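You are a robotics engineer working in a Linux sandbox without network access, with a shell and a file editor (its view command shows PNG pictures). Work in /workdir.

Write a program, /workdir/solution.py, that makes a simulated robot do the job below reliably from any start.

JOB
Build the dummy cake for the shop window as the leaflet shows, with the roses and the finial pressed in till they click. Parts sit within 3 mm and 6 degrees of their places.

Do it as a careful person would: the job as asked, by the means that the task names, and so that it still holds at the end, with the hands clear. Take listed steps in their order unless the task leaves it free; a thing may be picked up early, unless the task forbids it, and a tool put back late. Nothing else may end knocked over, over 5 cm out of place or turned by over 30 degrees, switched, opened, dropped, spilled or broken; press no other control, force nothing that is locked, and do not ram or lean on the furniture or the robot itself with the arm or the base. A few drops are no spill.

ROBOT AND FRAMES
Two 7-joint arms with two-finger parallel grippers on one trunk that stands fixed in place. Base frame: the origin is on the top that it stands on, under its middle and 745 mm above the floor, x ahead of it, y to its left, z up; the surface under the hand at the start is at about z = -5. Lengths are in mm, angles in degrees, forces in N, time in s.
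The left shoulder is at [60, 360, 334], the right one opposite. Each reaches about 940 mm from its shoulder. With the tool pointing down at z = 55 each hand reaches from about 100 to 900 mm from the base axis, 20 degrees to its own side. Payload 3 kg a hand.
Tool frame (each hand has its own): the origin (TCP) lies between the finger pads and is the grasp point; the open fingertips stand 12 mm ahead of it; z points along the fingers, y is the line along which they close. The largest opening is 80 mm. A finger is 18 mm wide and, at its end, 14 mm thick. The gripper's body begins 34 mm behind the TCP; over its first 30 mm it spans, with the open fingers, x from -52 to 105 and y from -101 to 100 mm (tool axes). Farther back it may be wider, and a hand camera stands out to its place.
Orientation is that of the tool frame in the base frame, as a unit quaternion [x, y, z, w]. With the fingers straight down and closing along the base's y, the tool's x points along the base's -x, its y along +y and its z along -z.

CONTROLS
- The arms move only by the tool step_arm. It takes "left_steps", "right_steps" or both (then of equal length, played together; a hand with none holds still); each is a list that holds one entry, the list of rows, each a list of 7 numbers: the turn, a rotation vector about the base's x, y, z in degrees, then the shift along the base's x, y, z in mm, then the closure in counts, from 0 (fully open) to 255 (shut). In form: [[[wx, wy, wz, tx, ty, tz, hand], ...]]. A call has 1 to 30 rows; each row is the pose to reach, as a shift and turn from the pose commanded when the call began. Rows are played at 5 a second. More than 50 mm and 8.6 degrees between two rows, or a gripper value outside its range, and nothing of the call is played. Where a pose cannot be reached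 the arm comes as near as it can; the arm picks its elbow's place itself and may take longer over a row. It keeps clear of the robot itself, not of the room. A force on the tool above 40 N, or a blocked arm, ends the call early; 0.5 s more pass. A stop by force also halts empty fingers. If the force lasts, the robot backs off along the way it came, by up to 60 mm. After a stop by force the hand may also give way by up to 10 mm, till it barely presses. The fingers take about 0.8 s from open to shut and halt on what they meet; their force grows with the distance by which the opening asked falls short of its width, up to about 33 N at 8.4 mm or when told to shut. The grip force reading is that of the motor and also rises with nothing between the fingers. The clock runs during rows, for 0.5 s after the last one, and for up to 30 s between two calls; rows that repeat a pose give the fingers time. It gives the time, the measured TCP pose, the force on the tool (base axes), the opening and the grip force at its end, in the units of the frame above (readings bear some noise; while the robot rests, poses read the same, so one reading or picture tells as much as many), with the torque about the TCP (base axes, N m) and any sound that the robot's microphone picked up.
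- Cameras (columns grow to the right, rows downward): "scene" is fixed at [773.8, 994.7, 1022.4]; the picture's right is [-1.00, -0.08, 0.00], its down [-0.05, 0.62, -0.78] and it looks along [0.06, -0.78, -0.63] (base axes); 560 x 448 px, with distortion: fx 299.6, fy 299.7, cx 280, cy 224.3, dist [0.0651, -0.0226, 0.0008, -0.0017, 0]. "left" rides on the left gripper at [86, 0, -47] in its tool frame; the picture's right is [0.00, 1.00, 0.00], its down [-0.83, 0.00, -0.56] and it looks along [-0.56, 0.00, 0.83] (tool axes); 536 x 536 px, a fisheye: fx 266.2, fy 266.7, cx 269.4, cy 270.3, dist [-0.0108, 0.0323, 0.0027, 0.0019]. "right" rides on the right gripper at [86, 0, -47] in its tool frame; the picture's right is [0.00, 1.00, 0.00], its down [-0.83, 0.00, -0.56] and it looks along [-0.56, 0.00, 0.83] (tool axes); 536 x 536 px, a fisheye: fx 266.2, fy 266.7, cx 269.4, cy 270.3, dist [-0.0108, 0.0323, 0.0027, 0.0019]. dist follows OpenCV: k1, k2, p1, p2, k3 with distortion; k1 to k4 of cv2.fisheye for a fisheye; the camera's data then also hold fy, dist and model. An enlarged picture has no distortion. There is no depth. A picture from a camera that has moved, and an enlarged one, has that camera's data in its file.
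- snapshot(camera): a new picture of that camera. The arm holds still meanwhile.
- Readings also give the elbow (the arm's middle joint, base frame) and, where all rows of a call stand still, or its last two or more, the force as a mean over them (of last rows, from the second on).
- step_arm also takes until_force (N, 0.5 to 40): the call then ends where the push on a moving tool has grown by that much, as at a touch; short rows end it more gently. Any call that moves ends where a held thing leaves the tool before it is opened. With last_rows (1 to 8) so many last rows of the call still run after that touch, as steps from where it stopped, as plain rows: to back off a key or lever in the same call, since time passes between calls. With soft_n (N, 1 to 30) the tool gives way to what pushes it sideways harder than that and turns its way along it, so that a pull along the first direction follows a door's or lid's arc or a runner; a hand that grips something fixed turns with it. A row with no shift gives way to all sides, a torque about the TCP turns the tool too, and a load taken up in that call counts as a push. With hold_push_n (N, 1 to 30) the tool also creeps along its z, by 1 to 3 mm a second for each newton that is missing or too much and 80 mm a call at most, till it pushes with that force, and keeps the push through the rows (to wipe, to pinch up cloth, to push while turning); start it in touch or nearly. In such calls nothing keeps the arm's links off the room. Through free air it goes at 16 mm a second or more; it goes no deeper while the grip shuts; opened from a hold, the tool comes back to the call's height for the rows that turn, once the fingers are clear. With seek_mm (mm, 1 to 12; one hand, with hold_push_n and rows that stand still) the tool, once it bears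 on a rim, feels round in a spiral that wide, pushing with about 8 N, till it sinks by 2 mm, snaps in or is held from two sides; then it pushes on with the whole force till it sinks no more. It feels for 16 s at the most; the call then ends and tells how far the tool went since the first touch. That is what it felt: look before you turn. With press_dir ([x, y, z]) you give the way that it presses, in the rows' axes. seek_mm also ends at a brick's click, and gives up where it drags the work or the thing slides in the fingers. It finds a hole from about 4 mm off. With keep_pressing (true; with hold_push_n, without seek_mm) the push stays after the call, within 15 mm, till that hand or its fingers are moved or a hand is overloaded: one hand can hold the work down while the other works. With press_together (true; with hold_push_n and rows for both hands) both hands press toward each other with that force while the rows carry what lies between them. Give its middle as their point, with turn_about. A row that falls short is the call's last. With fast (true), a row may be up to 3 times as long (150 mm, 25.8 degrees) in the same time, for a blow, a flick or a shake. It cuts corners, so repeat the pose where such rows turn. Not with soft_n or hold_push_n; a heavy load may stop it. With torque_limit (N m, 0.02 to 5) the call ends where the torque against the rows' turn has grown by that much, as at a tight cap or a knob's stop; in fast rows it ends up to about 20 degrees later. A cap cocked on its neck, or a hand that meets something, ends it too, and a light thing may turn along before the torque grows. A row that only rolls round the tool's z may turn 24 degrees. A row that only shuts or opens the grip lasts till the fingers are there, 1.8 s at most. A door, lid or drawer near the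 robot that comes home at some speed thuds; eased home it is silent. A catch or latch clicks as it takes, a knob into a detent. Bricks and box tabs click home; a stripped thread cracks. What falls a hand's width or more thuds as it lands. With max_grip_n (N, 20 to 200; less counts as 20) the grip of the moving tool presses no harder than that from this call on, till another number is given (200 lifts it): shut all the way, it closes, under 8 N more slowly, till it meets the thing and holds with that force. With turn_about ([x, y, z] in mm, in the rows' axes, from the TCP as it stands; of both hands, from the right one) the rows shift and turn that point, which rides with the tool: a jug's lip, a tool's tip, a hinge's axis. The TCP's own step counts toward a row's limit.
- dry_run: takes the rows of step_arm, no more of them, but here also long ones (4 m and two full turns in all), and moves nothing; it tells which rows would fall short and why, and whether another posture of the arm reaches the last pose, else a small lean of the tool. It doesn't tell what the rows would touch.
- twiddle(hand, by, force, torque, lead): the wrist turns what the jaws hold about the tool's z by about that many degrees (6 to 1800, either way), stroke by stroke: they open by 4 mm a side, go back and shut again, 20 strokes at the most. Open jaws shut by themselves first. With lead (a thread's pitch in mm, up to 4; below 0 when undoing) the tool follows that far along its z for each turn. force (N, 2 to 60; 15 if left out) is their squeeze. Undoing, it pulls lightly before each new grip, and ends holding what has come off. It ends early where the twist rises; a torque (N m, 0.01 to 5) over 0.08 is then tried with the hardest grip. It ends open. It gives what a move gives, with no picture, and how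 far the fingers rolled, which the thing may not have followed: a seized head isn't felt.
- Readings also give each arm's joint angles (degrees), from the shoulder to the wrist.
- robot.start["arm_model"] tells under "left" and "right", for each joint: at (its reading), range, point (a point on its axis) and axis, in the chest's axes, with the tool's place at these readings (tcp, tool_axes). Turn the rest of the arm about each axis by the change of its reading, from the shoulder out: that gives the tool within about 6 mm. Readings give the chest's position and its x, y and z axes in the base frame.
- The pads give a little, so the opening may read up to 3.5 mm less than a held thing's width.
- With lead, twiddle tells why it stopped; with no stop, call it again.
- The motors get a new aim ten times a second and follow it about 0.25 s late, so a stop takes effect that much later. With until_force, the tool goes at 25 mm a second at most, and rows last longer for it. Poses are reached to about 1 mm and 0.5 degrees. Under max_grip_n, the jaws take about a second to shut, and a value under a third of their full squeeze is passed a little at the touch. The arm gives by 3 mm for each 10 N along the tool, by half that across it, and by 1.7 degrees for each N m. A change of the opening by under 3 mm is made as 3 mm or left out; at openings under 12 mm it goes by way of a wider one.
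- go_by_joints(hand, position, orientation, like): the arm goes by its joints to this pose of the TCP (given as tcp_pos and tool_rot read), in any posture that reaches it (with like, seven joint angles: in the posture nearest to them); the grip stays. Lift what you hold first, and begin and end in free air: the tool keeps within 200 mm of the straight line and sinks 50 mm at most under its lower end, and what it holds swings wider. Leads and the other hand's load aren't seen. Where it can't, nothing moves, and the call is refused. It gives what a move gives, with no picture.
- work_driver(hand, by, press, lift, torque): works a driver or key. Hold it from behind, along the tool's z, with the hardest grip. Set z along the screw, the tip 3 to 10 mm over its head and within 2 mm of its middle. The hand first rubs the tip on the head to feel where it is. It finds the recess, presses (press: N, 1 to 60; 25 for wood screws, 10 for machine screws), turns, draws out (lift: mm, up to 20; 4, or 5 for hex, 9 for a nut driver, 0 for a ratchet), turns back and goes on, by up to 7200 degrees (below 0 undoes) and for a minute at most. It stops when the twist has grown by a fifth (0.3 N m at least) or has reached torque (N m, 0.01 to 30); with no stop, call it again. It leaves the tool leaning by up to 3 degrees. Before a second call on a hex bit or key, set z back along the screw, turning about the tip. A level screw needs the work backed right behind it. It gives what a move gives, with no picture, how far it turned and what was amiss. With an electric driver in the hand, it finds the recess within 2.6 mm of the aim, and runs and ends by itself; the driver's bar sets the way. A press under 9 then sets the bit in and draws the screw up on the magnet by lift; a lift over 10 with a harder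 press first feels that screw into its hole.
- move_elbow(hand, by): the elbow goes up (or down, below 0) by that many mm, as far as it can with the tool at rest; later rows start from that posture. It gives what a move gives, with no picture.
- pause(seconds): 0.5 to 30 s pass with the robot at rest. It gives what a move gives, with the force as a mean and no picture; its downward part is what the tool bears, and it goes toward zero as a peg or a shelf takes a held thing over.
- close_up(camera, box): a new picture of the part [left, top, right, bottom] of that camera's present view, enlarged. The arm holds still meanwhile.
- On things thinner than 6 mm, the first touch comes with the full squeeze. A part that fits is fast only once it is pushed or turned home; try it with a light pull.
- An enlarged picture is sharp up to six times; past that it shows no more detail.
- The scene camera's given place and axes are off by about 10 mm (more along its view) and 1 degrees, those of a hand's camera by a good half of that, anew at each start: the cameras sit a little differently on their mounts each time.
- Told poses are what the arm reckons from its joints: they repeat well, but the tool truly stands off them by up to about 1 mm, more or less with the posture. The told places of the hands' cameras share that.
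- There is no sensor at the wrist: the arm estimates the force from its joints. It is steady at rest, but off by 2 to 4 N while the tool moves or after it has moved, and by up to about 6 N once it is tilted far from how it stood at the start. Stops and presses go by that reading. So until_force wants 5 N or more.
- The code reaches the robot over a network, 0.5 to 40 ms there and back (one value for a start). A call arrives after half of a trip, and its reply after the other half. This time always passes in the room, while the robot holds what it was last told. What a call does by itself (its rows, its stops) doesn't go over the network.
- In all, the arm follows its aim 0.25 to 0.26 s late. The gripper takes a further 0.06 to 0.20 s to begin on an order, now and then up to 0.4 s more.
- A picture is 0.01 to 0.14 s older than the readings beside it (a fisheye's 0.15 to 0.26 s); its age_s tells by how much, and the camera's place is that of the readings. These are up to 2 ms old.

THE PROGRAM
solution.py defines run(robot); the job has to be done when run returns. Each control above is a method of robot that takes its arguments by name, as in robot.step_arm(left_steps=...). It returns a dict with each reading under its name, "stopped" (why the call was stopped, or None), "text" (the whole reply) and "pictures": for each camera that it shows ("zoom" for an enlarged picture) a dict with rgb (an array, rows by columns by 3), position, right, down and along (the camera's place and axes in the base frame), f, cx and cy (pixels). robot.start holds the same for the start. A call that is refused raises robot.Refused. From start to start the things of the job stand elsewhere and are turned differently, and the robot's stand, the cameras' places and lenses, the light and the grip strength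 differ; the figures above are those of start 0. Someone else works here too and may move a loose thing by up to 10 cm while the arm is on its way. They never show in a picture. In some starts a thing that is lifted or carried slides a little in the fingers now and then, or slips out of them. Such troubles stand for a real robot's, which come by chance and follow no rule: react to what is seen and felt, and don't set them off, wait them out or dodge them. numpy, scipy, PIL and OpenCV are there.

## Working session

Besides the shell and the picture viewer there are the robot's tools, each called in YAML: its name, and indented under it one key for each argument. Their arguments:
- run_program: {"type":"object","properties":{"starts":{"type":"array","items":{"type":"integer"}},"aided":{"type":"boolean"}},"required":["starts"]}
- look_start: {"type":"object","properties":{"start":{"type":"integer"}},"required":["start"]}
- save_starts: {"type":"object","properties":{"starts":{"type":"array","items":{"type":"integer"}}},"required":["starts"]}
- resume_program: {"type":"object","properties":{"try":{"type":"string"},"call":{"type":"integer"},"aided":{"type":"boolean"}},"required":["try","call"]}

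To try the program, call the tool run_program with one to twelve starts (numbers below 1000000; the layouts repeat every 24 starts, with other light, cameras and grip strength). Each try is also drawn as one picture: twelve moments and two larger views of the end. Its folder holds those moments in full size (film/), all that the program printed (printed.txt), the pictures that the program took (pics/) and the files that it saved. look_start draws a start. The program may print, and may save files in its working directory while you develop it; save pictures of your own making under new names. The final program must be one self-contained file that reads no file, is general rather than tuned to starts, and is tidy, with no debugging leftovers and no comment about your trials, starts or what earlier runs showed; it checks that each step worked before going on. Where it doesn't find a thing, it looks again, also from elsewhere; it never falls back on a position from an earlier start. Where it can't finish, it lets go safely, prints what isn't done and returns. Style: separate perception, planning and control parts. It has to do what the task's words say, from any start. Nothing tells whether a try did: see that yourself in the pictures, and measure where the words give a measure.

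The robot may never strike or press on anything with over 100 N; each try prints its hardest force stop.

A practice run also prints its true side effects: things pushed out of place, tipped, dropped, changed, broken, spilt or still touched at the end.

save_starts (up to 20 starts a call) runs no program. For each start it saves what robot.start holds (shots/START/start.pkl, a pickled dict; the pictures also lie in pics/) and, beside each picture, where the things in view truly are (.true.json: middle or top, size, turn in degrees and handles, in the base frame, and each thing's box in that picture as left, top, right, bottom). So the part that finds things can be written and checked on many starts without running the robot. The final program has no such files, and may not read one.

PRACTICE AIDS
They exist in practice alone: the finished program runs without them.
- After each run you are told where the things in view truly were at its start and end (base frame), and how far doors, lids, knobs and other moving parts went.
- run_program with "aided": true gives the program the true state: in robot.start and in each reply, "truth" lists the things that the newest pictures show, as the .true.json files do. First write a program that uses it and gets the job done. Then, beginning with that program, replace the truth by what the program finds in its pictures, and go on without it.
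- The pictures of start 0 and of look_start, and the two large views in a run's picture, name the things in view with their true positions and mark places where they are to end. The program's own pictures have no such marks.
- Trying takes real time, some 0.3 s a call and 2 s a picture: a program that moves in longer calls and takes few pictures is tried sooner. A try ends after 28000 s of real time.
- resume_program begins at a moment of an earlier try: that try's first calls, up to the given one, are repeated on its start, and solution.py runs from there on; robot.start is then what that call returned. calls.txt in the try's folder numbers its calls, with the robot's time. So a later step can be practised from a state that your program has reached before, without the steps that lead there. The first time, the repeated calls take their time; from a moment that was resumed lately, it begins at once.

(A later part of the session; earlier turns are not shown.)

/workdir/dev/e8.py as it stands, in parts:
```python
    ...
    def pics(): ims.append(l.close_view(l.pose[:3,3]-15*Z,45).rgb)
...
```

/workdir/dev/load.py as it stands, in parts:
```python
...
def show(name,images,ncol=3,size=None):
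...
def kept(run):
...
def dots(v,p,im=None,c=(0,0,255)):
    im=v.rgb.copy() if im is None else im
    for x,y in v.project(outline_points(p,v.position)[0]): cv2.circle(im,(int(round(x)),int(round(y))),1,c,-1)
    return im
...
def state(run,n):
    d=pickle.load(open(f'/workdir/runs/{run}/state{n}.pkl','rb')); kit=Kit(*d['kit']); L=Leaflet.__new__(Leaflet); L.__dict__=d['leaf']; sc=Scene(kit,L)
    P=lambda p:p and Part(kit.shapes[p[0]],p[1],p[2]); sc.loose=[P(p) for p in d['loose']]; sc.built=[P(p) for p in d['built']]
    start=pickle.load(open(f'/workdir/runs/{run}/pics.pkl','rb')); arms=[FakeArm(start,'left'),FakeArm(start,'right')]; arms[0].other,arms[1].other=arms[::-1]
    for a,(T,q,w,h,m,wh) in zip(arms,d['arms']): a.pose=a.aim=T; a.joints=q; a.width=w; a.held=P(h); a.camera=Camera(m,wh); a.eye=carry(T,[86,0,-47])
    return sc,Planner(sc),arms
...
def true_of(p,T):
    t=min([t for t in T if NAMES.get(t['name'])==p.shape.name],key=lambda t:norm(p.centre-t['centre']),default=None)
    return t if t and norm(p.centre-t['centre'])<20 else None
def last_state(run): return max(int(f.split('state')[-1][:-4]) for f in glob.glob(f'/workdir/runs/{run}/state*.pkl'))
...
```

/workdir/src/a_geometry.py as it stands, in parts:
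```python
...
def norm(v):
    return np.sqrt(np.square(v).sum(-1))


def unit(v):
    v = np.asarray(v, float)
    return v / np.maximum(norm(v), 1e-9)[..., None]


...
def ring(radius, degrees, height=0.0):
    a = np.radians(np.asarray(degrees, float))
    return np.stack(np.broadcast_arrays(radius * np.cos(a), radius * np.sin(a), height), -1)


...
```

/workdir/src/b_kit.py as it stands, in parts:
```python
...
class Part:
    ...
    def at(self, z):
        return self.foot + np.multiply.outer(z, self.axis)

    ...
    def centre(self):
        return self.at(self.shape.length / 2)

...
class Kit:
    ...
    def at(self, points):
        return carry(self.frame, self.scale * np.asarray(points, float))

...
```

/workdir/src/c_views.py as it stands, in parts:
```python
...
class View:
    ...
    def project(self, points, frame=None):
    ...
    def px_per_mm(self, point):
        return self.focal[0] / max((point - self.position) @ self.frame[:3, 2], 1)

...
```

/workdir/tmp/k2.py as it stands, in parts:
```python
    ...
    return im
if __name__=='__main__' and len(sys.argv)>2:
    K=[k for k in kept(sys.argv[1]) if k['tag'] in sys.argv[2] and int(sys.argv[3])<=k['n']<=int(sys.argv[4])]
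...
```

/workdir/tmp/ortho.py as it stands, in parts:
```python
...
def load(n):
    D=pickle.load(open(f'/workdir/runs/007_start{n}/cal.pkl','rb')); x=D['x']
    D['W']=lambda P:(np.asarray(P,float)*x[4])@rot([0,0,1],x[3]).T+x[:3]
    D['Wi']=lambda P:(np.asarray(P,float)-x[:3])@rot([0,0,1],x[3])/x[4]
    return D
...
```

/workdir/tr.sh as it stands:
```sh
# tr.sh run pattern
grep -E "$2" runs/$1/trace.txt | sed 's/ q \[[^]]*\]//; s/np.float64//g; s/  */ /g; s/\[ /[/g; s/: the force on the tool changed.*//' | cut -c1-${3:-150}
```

```bash
cd /workdir && for s in 14 15 16 17 18 19 20 21 22 23; do echo -n "$s: "; sh tr.sh 017_start$s '^ *# take' 200 | awk '{print $(NF-1), $3}' | sort -n | head -6 | tr '\n' ','; echo; done; for s in 18 19 20 22 14; do echo == $s; sh tr.sh 017_start$s '^ *# (take|SETBACK|looked|laid|short.*MISS)' 130 | grep -B3 -A3 SETBACK; done
```

```text
14: 1.2 yellow,1.21 pink,1.22 yellow,1.23 pillar,1.23 pink,1.27 top,
15: 1.0 pink,1.14 pink,1.26 pink,1.27 finial,1.28 pink,1.29 middle,
16: 1.2 pink,1.21 pink,1.23 top,1.23 yellow,1.25 pillar,1.26 pink,
17: 1.06 yellow,1.17 pink,1.2 pink,1.22 pink,1.23 pink,1.25 pink,
18: 0.71 yellow,0.9 pillar,1.06 pillar,1.14 pillar,1.15 finial,1.17 pink,
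19: 0.87 pillar,1.02 pink,1.13 pink,1.15 pink,1.2 yellow,1.21 pillar,
20: 0.97 pink,1.2 yellow,1.23 pink,1.25 pink,1.26 pink,1.28 yellow,
21: 0.99 pink,1.08 pink,1.09 yellow,1.24 pillar,1.26 yellow,1.28 pink,
22: 1.15 pillar,1.17 pillar,1.17 pink,1.18 finial,1.19 pillar,1.19 yellow,
23: 0.68 pillar,0.79 yellow,0.81 pillar,1.16 pink,1.23 middle,1.23 yellow,
== 18
 # looked [-20. 351. -50.] 17 []
 # take pink rose [-10. 360. -51.] cost 1.9 (90, 0) [-0.41 0.54 -0.84] 2.0 1.25 2.0
 # take yellow rose [-147. 167. -73.] cost 18.0 (75, 0) [0. 0. 0.] 0.0 0.71 0.0
 # SETBACK the fingers missed a yellow rose
 # looked [-147. 167. -79.] 15 []
 # take pink rose [-152. 152. -73.] cost 20.1 (-103, -1) [-0.56 0.07 -0.83] 4.0 1.35 8.0
 # SETBACK the fingers met something over a pink rose
 # looked [-151. 152. -79.] 15 []
 # take pink rose [-152. 152. -73.] cost 20.0 (-120, 0) [-0.2 -0.07 -0.57] 2.0 1.38 6.0
 # laid [0. 351. -45.] [-0.45 0.85 -0.27] 1.1
--
 # looked [60. 352. -50.] 4 []
 # take pillar [60. 353. -51.] cost 3.8 (65, 0) [-0.23 0.3 -1.42] 0.0 1.36 0.0
 # take top tier [150. -385. -41.] cost 1.1 (90, 0) [0.34 1.04 0.31] 0.0 1.2 5.0
 # SETBACK the top tier slipped out of the fingers
 # looked [150. -386. -65.] 3 []
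 # take top tier [152. -390. -41.] cost 1.1 (90, 0) [0.45 -0.57 -0.22] 1.0 1.2 6.0
 # take finial [213. -259. -76.] cost 3.5 (40, 0) [-0.99 -1.07 0.42] 3.0 1.15 3.0
== 19
 # laid [-59. 325. -47.] [-0.91 -0.42 -0. ] 0.9
 # looked [-59. 325. -50.] 14 []
 # take pink rose [-64. 324. -49.] cost 3.1 (60, 0) [-0.62 -0.41 -0.28] 1.0 1.33 1.0
 # SETBACK stopped in row 2 (right hand): the arm was blocked; the commanded pose is now the measured one
 # looked [-64. 325. -50.] 14 []
 # take pink rose [-63. 324. -49.] cost 5.2 (55, 0) [-0.18 0.01 -0.99] 1.0 1.39 1.0
 # take pillar [108. 435. -76.] cost 4.1 (40, 0) [0.43 -0.22 0.51] 2.0 1.36 3.0
 # short by [0.08 0.23 11.36] tilt 49.0 MISS
 # take pillar [-135. 454. -80.] cost 3.7 (50, 0) [-0.24 0.23 0.45] 3.0 1.35 3.0
 # take pillar [-152. 183. -66.] cost 5.5 (55, 0) [0. 0. 0.] 0.0 0.87 0.0
 # SETBACK the fingers missed a pillar
 # looked [-152. 183. -80.] 10 []
 # take pillar [-43. 459. -79.] cost 8.8 (180, 0) [-0.05 0.68 0.56] 2.0 1.21 2.0
 # laid [-60. 351. -50.] [0.1 1. -0. ] -0.2
== 20
 # take yellow rose [41. 214. -49.] cost 3.3 (60, 0) [0.04 -0.09 -0.11] 1.0 1.31 1.0
 # take yellow rose [-165. 409. -79.] cost 7.3 (30, 0) [-0.96 -0.51 2.09] 20.0 1.4 25.0
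 # take yellow rose [-164. 409. -79.] cost 6.1 (30, 0) [0.06 -0.1 -0.17] 1.0 1.37 1.0
 # SETBACK the fingers met something over a yellow rose
 # looked [-164. 410. -79.] 7 []
 # take yellow rose [-164. 409. -79.] cost 8.1 (30, 0) [0.55 -0.2 -0.25] 1.0 1.35 1.0
 # SETBACK the fingers met something over a yellow rose
 # looked [-165. 409. -79.] 7 []
 # take yellow rose [-164. 409. -78.] cost 9.8 (0, 0) [0.17 0.41 -0.37] 2.0 1.36 2.0
 # laid [-0. 351. -48.] [0.11 0.99 -0.01] 0.5
--
 # short by [-0.33 0.78 15.44] tilt 17.0 MISS
 # short by [0.6 -0.42 15.26] tilt 17.0 MISS
 # short by [-0.97 -0.36 15.84] tilt 16.0 MISS
 # SETBACK the yellow rose does not go in
 # laid [80. 351. -43.] [0.66 0.29 0.7 ] 3.9
 # looked [80. 351. -49.] 7 []
 # take yellow rose [89. 350. -49.] cost 3.4 (55, 0) [0.07 0.5 -1.15] 1.0 1.32 2.0
== 22
 # short by [0.37 0.26 12.75] tilt 25.0 MISS
 # short by [-0.1 0.29 12.03] tilt 23.0 MISS
 # short by [-0.33 -0.21 12.63] tilt 22.0 MISS
 # SETBACK the pillar does not go in
 # laid [60. 351. -46.] [-0.06 0.96 0.29] -1.5
 # looked [60. 351. -49.] 3 []
 # take pillar [65. 356. -51.] cost 3.6 (65, 0) [0.1 0.11 -0.32] 1.0 1.34 1.0
 # take top tier [99. -436. -47.] cost 1.0 (90, 0) [0.22 -0.51 0.79] 1.0 1.3 2.0
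 # SETBACK the fingers missed a top tier
 # looked [99. -435. -79.] 3 []
 # take top tier [47. -480. -55.] cost 1.2 (90, 0) [0.46 -0.14 0.44] 0.0 1.26 5.0
 # take finial [103. -221. -63.] cost 2.9 (50, 0) [0.21 -0.36 1.02] 1.0 1.18 1.0
== 14
 # short by [0.12 -0.17 10.06] tilt 30.0 MISS
 # short by [0.1 0.37 11.91] tilt 32.0 MISS
 # short by [-0.48 -0.24 10.84] tilt 30.0 MISS
 # SETBACK the yellow rose does not go in
 # laid [-59. 352. -52.] [0.11 0.96 0.26] -1.9
 # looked [-59. 352. -50.] 6 []
 # take yellow rose [-59. 356. -49.] cost 2.9 (65, 0) [0.34 0.65 0.37] 2.0 1.31 2.0
--
 # short by [0.4 0.26 12.42] tilt 25.0 MISS
 # short by [0.01 -0.47 7.44] tilt 23.0 MISS
 # short by [0.62 -0.19 15.85] tilt 1.0 MISS
 # SETBACK the pillar does not go in
 # laid [59. 352. -26.] [0.08 0.71 0.7 ] 6.9
 # looked [59. 352. -50.] 3 []
 # take pillar [82. 386. -52.] cost 5.0 (60, 0) [-0.48 0.27 -0.11] 1.0 1.43 1.0
```

```bash
cd /workdir && for s in 14 15 16 17 18 19 20 21 22 23; do echo -n "$s: "; sh tr.sh 017_start$s '^ *# (short)' 200 | awk '{printf "%s", ($NF=="MISS")?"x":"."}'; echo; done; cat src/e_checks.py; sed -n '/^49[0-9] /,/^535 /p' runs/017_start14/trace.txt | sed 's/ q \[[^]]*\]//; s/np.float64//g; s/  */ /g; s/\[ /[/g; s/: the force on the tool changed.*//; s/<complete<insist//' | cut -c1-150
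```

```text
14: ............xxxx...xxxx...
15: ...........xx.......
16: x..................
17: ..................
18: ..................
19: ......x.........xx...
20: ...........xxxxxx......xx.
21: xx..................
22: ...........xx.xxx...xxxx..xxx.
23: ..........xx........
# ======================================================================================
# Perception: held parts and their places
# ======================================================================================

def smoothed(view, point):
    return blur(np.sqrt(view.rgb + np.float32(30)), max(0.7, 0.15 * view.px_per_mm(point)))


def contrast(view, image, points, across):
    """For each row of points: how plainly the picture changes across them."""
    inner, outer = (sample(image, view.project(points + side * across)) for side in (-1, 1))
    return np.sqrt(norm(inner - outer)).mean(1)


def anchor(view, marks, reach=2.5):
    """Shifts a picture's camera sideways till things of known place show where they should.
    That takes the arm's own error out of what is measured near them."""
    points, across, _ = map(np.concatenate, zip(*(outline_points(mark, view.position) for mark in marks)))
    axes, image = frame_along(points.mean(0) - view.position)[:, :2], smoothed(view, points[0])

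    def score(shifts, _):
        return (contrast(view, image, points + (shifts @ axes.T)[:, None], 0.25 * across)
                * (1 - 0.06 * (norm(shifts) / reach) ** 2))

    steps = np.linspace(-reach, reach, 21)
    view.told = shifted(view.told, -axes @ climb(score, grid(steps, steps), [0.1, 0.04], keep=4)[0])


def fit_rings(view, frame, scale, rings):
    """Turns and shifts a frame in its plane till the picture shows a threefold pattern of
    rings (pairs of centres and a radius) in it. None if they do not stand out."""
    spokes, image = ring(1, np.arange(0, 360, 18)), smoothed(view, frame[:3, 3])
    points = scale * np.vstack([centre + radius * spokes for centres, radius in rings for centre in centres])
    across = np.tile(spokes, (len(points) // len(spokes), 1))

    def frames(rows):
        return frame @ pose(turn(Z, rows[:, 2]), rows * [1, 1, 0])

    def score(rows, spread):
        moved = frames(rows)
        steps = max(0.3, 1.5 * spread) * across @ np.swapaxes(moved[:, :3, :3], 1, 2)
        return contrast(view, image, carry(moved, points), steps)

    rows = grid(np.arange(-3, 4, 1.5), np.arange(-3, 4, 1.5), np.arange(-60, 60, 2))
    best = climb(score, rows, np.geomspace(0.8, 0.05, 7), keep=6)[:1]
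    clarity = score(best, 0.3)[0] / np.median(score(rows[::7], 0.3))
    note('rings', clarity.round(2), best[0])
    return frames(best)[0] if clarity > 1.5 else None


def top_face(tier, view):
    """The frame of the middle tier's sockets, or None."""
    rings = (UPPER_GOLD_SOCKETS, SOCKET_RING), (UPPER_GOLD_SOCKETS, PILLAR_HOLE), (YELLOW_SOCKETS, SOCKET_RING)
    return fit_rings(view, shifted(tier.frame, tier.shape.seat * tier.axis), tier.shape.scale, rings)


def underside(tier, view):
    """The frame of the holes under the top tier, or None."""
    return fit_rings(view, tier.frame, tier.shape.scale, [(UPPER_GOLD_SOCKETS, PILLAR_HOLE)])


def visible(view, part):
    """The pixels in which a part near its place can show: those that no finger covers."""
    return view.clear_of([hull for hull in view.blinds
                          if norm(hull.mean(0) - view.position) < norm(part.centre - view.position) + 5])


def fit_held(part, tool, view):
    """The place of a gripped part, which may have slid and pivoted between the pads, by the
    hand's own camera. Also gives the share of its outline that the picture bears out."""
    pads, closing = carry(tool, PAD_MIDDLE), tool[:3, 1]
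    height, mask = (pads - part.foot) @ part.axis, visible(view, part)

    def belief(new):
        return np.r_[(new.at(height) - part.at(height)) / 2, (new.at(height) - pads) @ closing]

    best = part, 0.0
    squared = swing(part.axis, part.axis - 0.99 * closing * (closing @ part.axis))
    for rotation in [*turn(closing, [0, -12, 12, -25, 25]), squared]:
        start = part.carried(pose(rotation, pads - rotation @ pads))
        best = max(best, refine(start, [view], [mask], 3.5, belief), key=lambda fit: fit[1])
        if best[1] > 0.75:
            break
    return best


def cross_check(part, eye, view):
    """Corrects a part's place, as measured from one viewpoint, by a picture from another.
    What that picture cannot tell, its depth, is taken from the first measurement."""
    first, second = unit(part.centre - eye), unit(part.centre - view.position)
    settled = unit(second - 0.8 * first * (first @ second))

    def belief(new):
        changes = np.array([new.centre - part.centre, (new.axis - part.axis) * 60])
        return np.r_[2 * changes.ravel(), 20 * changes @ settled]

    return refine(part, [view], [visible(view, part)], 3, belief)[0]


def fit_placed(part, view):
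    """The true place of a part that should stand as given, and the share of its outline seen."""
    sight = unit(part.centre - view.position)
    face = part.foot[2] + (0 if part.shape.is_tier else part.shape.seat)

    def fit(start):
        def belief(new):
            return np.r_[new.foot - start.foot, 20 * (new.foot - start.foot) @ sight, 60 * (new.axis - start.axis)]

        return refine(start, [view], [visible(view, part)], 3, belief, lambda points, _: points[:, 2] < face - 1.5)

    return max((fit(part.carried(pose(position=proud * Z))) for proud in (0, 4, 8)), key=lambda fit: fit[1])


490 r pic close_view<line_up<put
 # cross moved [1.55 0.41 0.45] off [0.9 -0.23 16.79] [-0.06 -0.01]
491 931.8 l line<line_up<put [526.8, -160.7, 223.0] F [1.0, 1.3, -0.9] w 20.6 
492 932.6 l line<put [525.7, -159.6, 221.0] F [1.2, -0.2, -0.8] w 20.6 
 # aimed [-0.25 0.3 ]
493 934.7 l feel<put {'until_force': 6} [525.4, -160.8, 215.8] F [1.2, 0.1, 2.1] w 20.6 ["stopped in row 8 (left hand)
 # short by [-0.55 -0.9 10.89] tilt 28.0 MISS
494 936.0 l line<put [526.3, -159.4, 226.8] F [0.7, -0.1, -0.7] w 20.6 
495 l pic close_view<see_held<line_up<put
 # held 0.84 moved [0.13 0.06 0.13] 0.1 w 20.6
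496 r pic close_view<line_up<put
 # cross moved [1.57 0.48 0.54] off [0.06 1. 22.21] [-0.01 0. ]
497 937.5 l line<line_up<put [527.7, -161.6, 221.8] F [1.3, 0.2, -0.4] w 20.6 
498 l pic close_view<see_held<line_up<put
 # held 0.92 moved [-0.2 0.05 -0.33] 4.3 w 20.6
499 r pic close_view<line_up<put
 # cross moved [1.1 0.95 1.91] off [0.54 -0.55 18.19] [0.06 0.01]
500 938.7 l line<line_up<put [526.9, -162.3, 220.1] F [0.7, 0.4, -0.5] w 20.6 
501 l pic close_view<see_held<line_up<put
 # held 0.78 moved [0.75 0.06 -0.15] 3.6 w 20.6
502 r pic close_view<line_up<put
 # cross moved [0.49 0.88 2.1 ] off [1.5 -0.93 16.98] [-0.06 -0.02]
503 940.0 l line<line_up<put [528.6, -161.9, 221.7] F [0.8, 0.9, -1.6] w 20.6 
504 l pic close_view<see_held<line_up<put
 # held 0.85 moved [0.29 0.04 -0.34] 0.4 w 20.6
505 r pic close_view<line_up<put
 # cross moved [0.55 0.1 -0. ] off [1.6 -1.93 15.56] [0.04 0.01]
506 941.2 l line<line_up<put [527.2, -160.7, 222.8] F [0.4, 0.2, -1.9] w 20.6 
507 942.0 l line<put [526.9, -161.7, 220.6] F [0.1, -0.2, -0.9] w 20.6 
 # aimed [1.12 1.13]
508 944.1 l feel<put {'until_force': 6} [525.9, -163.0, 215.8] F [-0.6, -1.0, 1.2] w 20.6 ["stopped in row 8 (left hand)
 # short by [0.12 -0.17 10.06] tilt 30.0 MISS
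509 945.6 l line<put [526.4, -161.9, 227.3] F [0.3, -0.2, -2.4] w 20.4 
510 l pic close_view<see_held<line_up<put
 # held 0.83 moved [-0.4 -0.08 0.24] 0.2 w 20.4
511 r pic close_view<line_up<put
 # cross moved [0.72 0.5 1.02] off [0.29 -1.14 22.75] [-0. -0.01]
512 947.1 l line<line_up<put [525.8, -158.2, 221.4] F [-0.2, 0.2, -2.0] w 20.4 
513 l pic close_view<see_held<line_up<put
 # held 0.93 moved [-0.24 -0.27 -0.09] 3.6 w 20.4
514 r pic close_view<line_up<put
 # cross moved [0.74 0.73 1.56] off [-0.53 2.51 17.29] [0.04 0.01]
515 948.3 l line<line_up<put [524.8, -158.9, 221.0] F [-0.6, 1.6, -2.3] w 20.4 
516 l pic close_view<see_held<line_up<put
 # held 0.9 moved [-0.04 -0.24 0.25] 0.5 w 20.4
517 r pic close_view<line_up<put
 # cross moved [0.75 0.6 1.29] off [-0.46 1.77 17.21] [0.02 -0. ]
518 949.6 l line<line_up<put [524.8, -158.3, 220.7] F [-0.6, 1.4, -2.9] w 20.4 
519 950.4 l line<put [524.2, -159.3, 218.5] F [-0.9, 1.5, -2.3] w 20.4 
 # aimed [1. 1.07]
520 952.2 l feel<put {'until_force': 6} [523.3, -160.0, 215.5] F [-2.1, 0.5, 0.5] w 20.4 ["stopped in row 6 (left hand)
 # short by [0.1 0.37 11.91] tilt 32.0 MISS
521 953.5 l line<put [523.7, -160.0, 225.6] F [-0.4, 0.7, -1.8] w 20.4 
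522 l pic close_view<see_held<line_up<put
 # held 0.85 moved [-2.36 0.55 0.49] 6.4 w 20.4
523 r pic close_view<line_up<put
 # cross moved [-1.58 0.11 1.01] off [-5.87 0.66 22.15] [-0.11 -0.02]
524 955.1 l line<line_up<put [532.8, -159.4, 220.5] F [0.1, 1.4, -1.8] w 20.4 
525 l pic close_view<see_held<line_up<put
 # held 0.92 moved [1.52 -0.47 -0.75] 6.0 w 20.4
526 r pic close_view<line_up<put
 # cross moved [1.61 0.53 0.55] off [4.56 0.75 15.13] [0.1 0.01]
527 956.6 l line<line_up<put [526.1, -160.2, 221.7] F [0.6, 1.0, -1.3] w 20.4 
528 l pic close_view<see_held<line_up<put
 # held 0.83 moved [-0.14 0.32 0.12] 1.7 w 20.4
529 r pic close_view<line_up<put
 # cross moved [2.01 0.5 0.49] off [1.26 0.71 17.16] [-0.02 -0.01]
530 957.9 l line<line_up<put [526.4, -160.2, 221.5] F [0.8, 1.1, -2.1] w 20.4 
531 958.6 l line<put [524.6, -160.7, 219.6] F [1.0, 1.1, -1.1] w 20.4 
 # aimed [0.12 0.76]
532 960.6 l feel<put {'until_force': 6} [524.0, -161.7, 215.6] F [0.4, 1.3, 1.7] w 20.4 ["stopped in row 7 (left hand)
 # short by [-0.48 -0.24 10.84] tilt 30.0 MISS
533 961.9 l line<put [524.8, -160.4, 226.3] F [0.7, 0.9, -0.6] w 20.4 
 # SETBACK the yellow rose does not go in
534 963.5 l line<back_out<empty_hands<tidy_up<insist [525.3, -160.7, 249.6] F [0.4, 1.1, -1.7] w 20.4 
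535 968.2 r sweep<go<park<lay_down<empty_hands<tidy_up<insist [419.8, -529.9, 380.2] F [-0.2, 1.0, -1.6] w 80.0 
```

```bash
cd /workdir && cat > tmp/goal.py <<'E'
exec(open('/workdir/dev/load.py').read())
def truths(run):
    f=open(f'/workdir/runs/{run}/pics.pkl','rb'); pickle.load(f); out=[]
    while True:
        try: r=pickle.load(f)
        except Exception: break
        out.append((r['n'],r['truth']))
    return out
for run in sorted(glob.glob(f'/workdir/runs/{sys.argv[1]}_*')):
    run=os.path.basename(run); sc,pl,arms=state(run,last_state(run)); T=truths(run)
    T=max([t for n,t in T[-4:] if t],key=len); out={}
    for p in sc.built:
        t=true_of(p,T)
        if t: out.setdefault(p.shape.name[:4]+('U' if p.centre[2]>sc.kit.centre[2]+95 else ''),[]).append(np.array(t['centre'])-p.centre)
    print(run,round(sc.kit.scale,3),*[f'{k}{np.mean(v,0).round(1)}' for k,v in out.items()])
E
python3 tmp/goal.py 017 | sed 's/  */ /g'; sed -n '/^class Place/,/^class Planner/p' src/g_planner.py
```

```text
017_start14 0.981 pink[-0.3 0. -0.2] pill[ 0.4 -0.1 -0.2] midd[-0.3 0.2 -0.8] yellU[ 0.6 0.9 -0.8] pillU[-0.3 1.6 -1.8] top U[ 0.4 1.3 -1.2]
017_start15 1.005 pink[-1. -0.4 0.8] pill[-1. -0.4 0.4] midd[-1.7 -1. 0.1] yellU[-1.3 -0.7 -0.3] pillU[-1.3 -0.8 -0.7] top U[-0.3 0.2 -0.6]
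017_start16 0.976 pink[ 0.5 -0.3 0.1] pill[ 0.5 -1. 0.2] midd[ 0.5 -0.6 -0.1] yellU[ 0.9 -0.9 -0. ] pillU[ 0.9 -0.8 -0.9] top U[ 0.5 -0.2 -1. ]
017_start17 0.973 pink[ 0.1 -0.7 0.2] pill[ 0.1 -1.2 -0.6] midd[ 0.1 -0.9 -0.8] yellU[ 0.9 -1. -0.7] pillU[ 0.8 -0.7 -1.5] top U[-0.6 0.3 -1.5]
017_start18 0.965 pink[-0.1 -0.8 0.1] pill[ 0.1 -1.2 -0.6] midd[-0.6 -2.2 -0.2] yellU[-0.2 -0.9 -0.9] pillU[-0.5 -0.9 -0.6] top U[ 0.2 -1.3 -1.1]
017_start19 1.019 pink[ 0.2 -0. 0.3] pill[ 0.4 -0.8 -0.3] midd[ 0.7 -1.5 -0.5] yellU[ 1.7 -1.7 -1.2] pillU[ 1.6 -1.3 -1.8] top U[ 0.6 -0.3 -1.6]
017_start20 0.953 pink[-0.1 0.5 0.1] pill[-0.1 0.3 -0.4] midd[-0.4 -0.7 -0.2] yellU[ 1.2 -0.9 -0.7] pillU[ 0.7 -0.2 -1.2] top U[ 0. 0.5 -0.9]
017_start21 0.97 pink[-0.9 0.1 -0.1] pill[-0.2 -0.1 -0.9] midd[ 0.4 -1.4 -0.8] yellU[-0.6 0.2 -1.7] pillU[-0.4 -0.2 -1.5] top U[-1.1 0.1 -1.2]
017_start22 0.957 pink[-0.2 -0.4 0.6] pill[ 0.3 -1. 0. ] midd[ 0.3 -2.4 -0. ] yellU[ 0.4 -0.9 -0.7] pillU[ 0.1 -1.1 -1.2] top U[ 0.4 -0.4 -1.2]
017_start23 0.982 pink[-0.3 0.1 0.8] pill[ 0. 0.8 -0.2] midd[0.7 0.8 0.1] yellU[0.2 1.1 0. ] pillU[ 0.5 1.2 -1. ] top U[ 0.5 0.8 -0.5]
class Place:
    """Where a part belongs."""
    part: Part
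    entry: float        # how far over its place the part first meets its hole, pins or post
    marks: list         # things of known place that show next to it
    yaw: float = 0.0    # of a tier: the heading of one of the pillars under it
    clicks: bool = False


def socket_places(kit, name, face, pattern):
    shape = kit.shapes[name]
    mark = kit.shapes["rose socket" if shape.is_rose else "pillar socket"]
    return [Place(Part(shape, mouth - shape.seat * Z, Z), shape.seat, [Part(mark, mouth, Z)], clicks=shape.is_rose)
            for mouth in carry(face, kit.scale * pattern)]


def tier_place(kit, name, pillars):
    shoulder = pillars[0].shape.seat + kit.scale * PILLAR_HEIGHT
    foot = np.mean([pillar.at(shoulder) for pillar in pillars], axis=0)
    return Place(Part(kit.shapes[name], foot, Z), pillars[0].shape.length - shoulder, pillars,
                 yaw=heading(pillars[0].foot - foot))


def finial_place(kit, tier):
    return Place(Part(kit.shapes["finial"], tier.at(tier.shape.seat), Z),
                 tier.shape.length - tier.shape.seat, [tier], clicks=True)


def grip_places(shape):
    return shape.scale * np.array(GRIP_PLACES[shape.name])


def grip_axes(axes, closings, leans):
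    """The tool's axes for grips across parts' axes."""
    leans = np.radians(leans)[..., None]
    x = -axes * np.cos(leans) - np.cross(closings, axes) * np.sin(leans)
    return np.stack(np.broadcast_arrays(x, closings, np.cross(x, closings)), -1)


def grip_poses(rotations, points, shifts):
    """Poses with the pads' middle at the points, then shifted (sideways, up) along the pads."""
    closings = rotations[..., 1]
    up = unit(Z - closings * closings[..., 2:])
    return pose(rotations, points - rotations @ PAD_MIDDLE
                + shifts[..., :1] * np.cross(up, closings) + shifts[..., 1:] * up)


def span_between_pads(part, point, closings):
    """For level closing directions through a point: the middle and the thickness of as much
    of a part as comes between the pads."""
    z = np.c_[np.linspace(0.1, part.shape.length - 0.1, 40)]
    skin = carry(part.frame, ring(part.shape.radius_at(z), np.arange(0, 360, 20), z).reshape(-1, 3)) - point
    depths = np.where(abs(np.cross(Z, closings) @ skin.T) < 10.5, closings @ skin.T, 0)
    return point + closings * (depths.max(1) + depths.min(1))[:, None] / 2, np.ptp(depths, axis=1)


def grip_options(part):
    """Ways to grip a part, as arrays: the tool's poses, the part's thickness between the
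    pads, the lean (-1 if the grip only serves to fetch the part) and how unsafe the grip is."""
    shape, options = part.shape, []
    level = frame_along(part.axis, Z + 1e-3 * X)
    shifts = grid([0], [0]) if shape.is_tier else grid([0, -4, 4], [0, 2, 3.5, 5, 6.5, 8])

    def add(rotations, points, thickness, leans, risk):
        i, k = grid(range(len(rotations)), range(len(shifts))).astype(int).T
        points = np.broadcast_to(points, (len(rotations), 3))[i]
        tools = grip_poses(rotations[i], points, shifts[k])
        thickness, leans, risk = (np.broadcast_to(a, len(rotations))[i] for a in (thickness, leans, risk))
        risk = risk + (norm(shifts[k]) / 6) ** 4 + norm(shifts[k]) / 10 + 6 * tools[:, 2, 1] ** 2
        leans = np.where((tools[:, :3, :3] @ PAD_MIDDLE + tools[:, :3, 3] - points) @ part.axis > -1, leans, -1)
        sane = (tools[:, 2, 2] < -0.38) & (abs(tools[:, 2, 1]) < 0.6)
        options.append((tools[sane], thickness[sane], leans[sane], risk[sane]))

    # across the axis
    for place, (height, thickness) in enumerate(grip_places(shape)):
        leans = [90] if shape.is_tier else range(0, 360, 15) if place else SETTING_LEANS
        rolls, leans = grid(np.arange(0, 360, 15), leans).T
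        add(grip_axes(part.axis, ring(1, rolls) @ level.T, leans), part.at(height), thickness,
            -1 if place else leans, 0.5 * max(0, place - 1) + 3 * (thickness < 6))
    if not shape.is_tier:
        # end to end
        rolls, ends = grid(np.arange(-42, 43, 6), [1, -1]).T
        closings, ahead = ends[:, None] * part.axis, -ring(1, rolls) @ level.T
        add(np.stack([np.cross(closings, ahead), closings, ahead], -1), part.centre, shape.length,
            -1, 1 + shape.length / 20)
        # askew
        rotations = np.array([tool_down(*angles) for angles in grid(range(0, 360, 10), range(-40, 41, 10))])
        points, thickness = span_between_pads(part, part.at(grip_places(shape)[1, 0]), rotations[..., 1])
        add(rotations, points, thickness, -1, shape.length / 30 * (1 + 3.5 * (rotations[..., 1] @ part.axis) ** 2))
    return [np.concatenate(column) for column in zip(*options)]


def cheapest(costs, assess, limit=np.inf):
    """The cheapest move. assess turns a batch of indices into moves, adding to their costs."""
    best = None
    for chosen in np.split(np.argsort(costs), [120, 360, *range(800, len(costs), 800)]):
        chosen = chosen[costs[chosen] < limit - 0.3]
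        if not len(chosen):
            break
        for move in assess(chosen):
            if move.cost < limit:
                best, limit = move, move.cost
    return best


class Planner:
```

```bash
cd /workdir && cat > tmp/k3.py <<'E'
exec(open('/workdir/dev/load.py').read())
K=[k for k in kept(sys.argv[1]) if k['n'] in list(map(int,sys.argv[2:]))]
sc,pl,arms=state(sys.argv[1],last_state(sys.argv[1]))
ims=[]
for k in K:
    for v in k['views']:
        im=dots(v,k['parts'][1]); 
        if k['tag']=='cross':
            g=min([p for p in sc.built if p.shape.name==k['parts'][1].shape.name],key=lambda p:norm(p.foot-k['parts'][1].foot))
            for x,y in v.project(g.at(g.shape.seat)+ring(7.2*g.shape.scale,np.arange(0,360,15))): cv2.circle(im,(int(round(x)),int(round(y))),1,(255,0,0),-1)
            print(k['n'],(v.told-v.raw)[:3,3],unit(g.foot-v.position),norm(g.foot-v.position).round())
        ims.append(im)
show('a',ims,3,430)
E
python3 tmp/k3.py 017_start14 490 496 499 502 505 504
```

```text
490 [-1.61 -0.54  1.06] [-0.47  0.81 -0.35] 411.0
496 [-1.45 -0.47  1.  ] [-0.47  0.81 -0.35] 411.0
499 [-1.45 -0.47  1.  ] [-0.47  0.81 -0.35] 412.0
502 [-1.45 -0.47  1.  ] [-0.47  0.81 -0.35] 412.0
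505 [-1.45 -0.44  1.08] [-0.47  0.81 -0.35] 412.0
```

View /workdir/tmp/a.png

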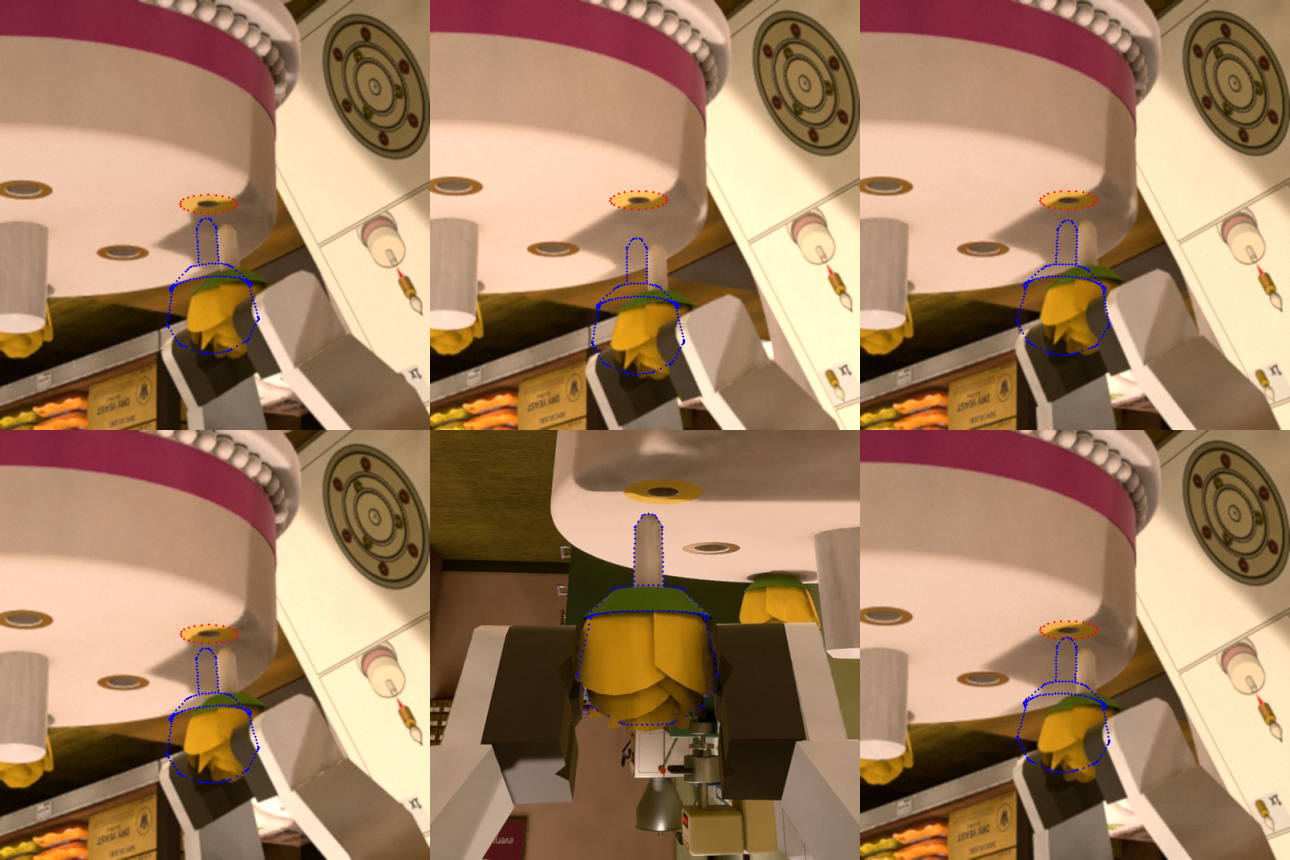

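```bash
cd /workdir && cat > tmp/miss.py <<'E'
exec(open('/workdir/dev/load.py').read())
import re
def attempts(run):
    out=[]; n=0
    for line in open(f'/workdir/runs/{run}/trace.txt'):
        m=re.match(r'(\d+) ',line)
        if m: n=int(m.group(1))
        if '# short by' in line: out.append((n,'MISS' in line))
    return out
def ringed(v,im,g):
    for x,y in v.project(g.at(g.shape.seat)+ring(7.2*g.shape.scale,np.arange(0,360,15))): cv2.circle(im,(int(round(x)),int(round(y))),1,(255,0,0),-1)
    return im
def cut(v,im,pt,r=22,size=256):
    r=int(r*v.px_per_mm(pt)); return cv2.resize(cv2.getRectSubPix(im,(2*r,2*r),tuple(map(float,v.project(pt)))),(size,size))
if __name__=='__main__':
  ims=[]
  for run in sorted(glob.glob(f'/workdir/runs/{sys.argv[1]}_*')):
    run=os.path.basename(run); A=attempts(run); firsts=[n for (n,m),(_,pm) in zip(A,[(0,False)]+A) if m and not pm]
    if not firsts: continue
    K=kept(run); sc,pl,arms=state(run,last_state(run))
    for n in firsts:
        for tag in 'held','cross':
            k=[k for k in K if k['n']<n and k['tag']==tag][-1]; v=k['views'][0]; p=k['parts'][1]
            g=min([q for q in sc.built if q.shape.name==p.shape.name],key=lambda q:norm(q.foot-p.foot))
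            im=cut(v,ringed(v,dots(v,p),g),p.foot,max(22,p.shape.radius*1.2)); cv2.putText(im,f'{run[9:]} {n}',(3,14),0,.5,(0,255,0),1); ims.append(im)
    del K
  show('a',ims,6)
E
python3 tmp/miss.py 017
```

```text
(no output)
```

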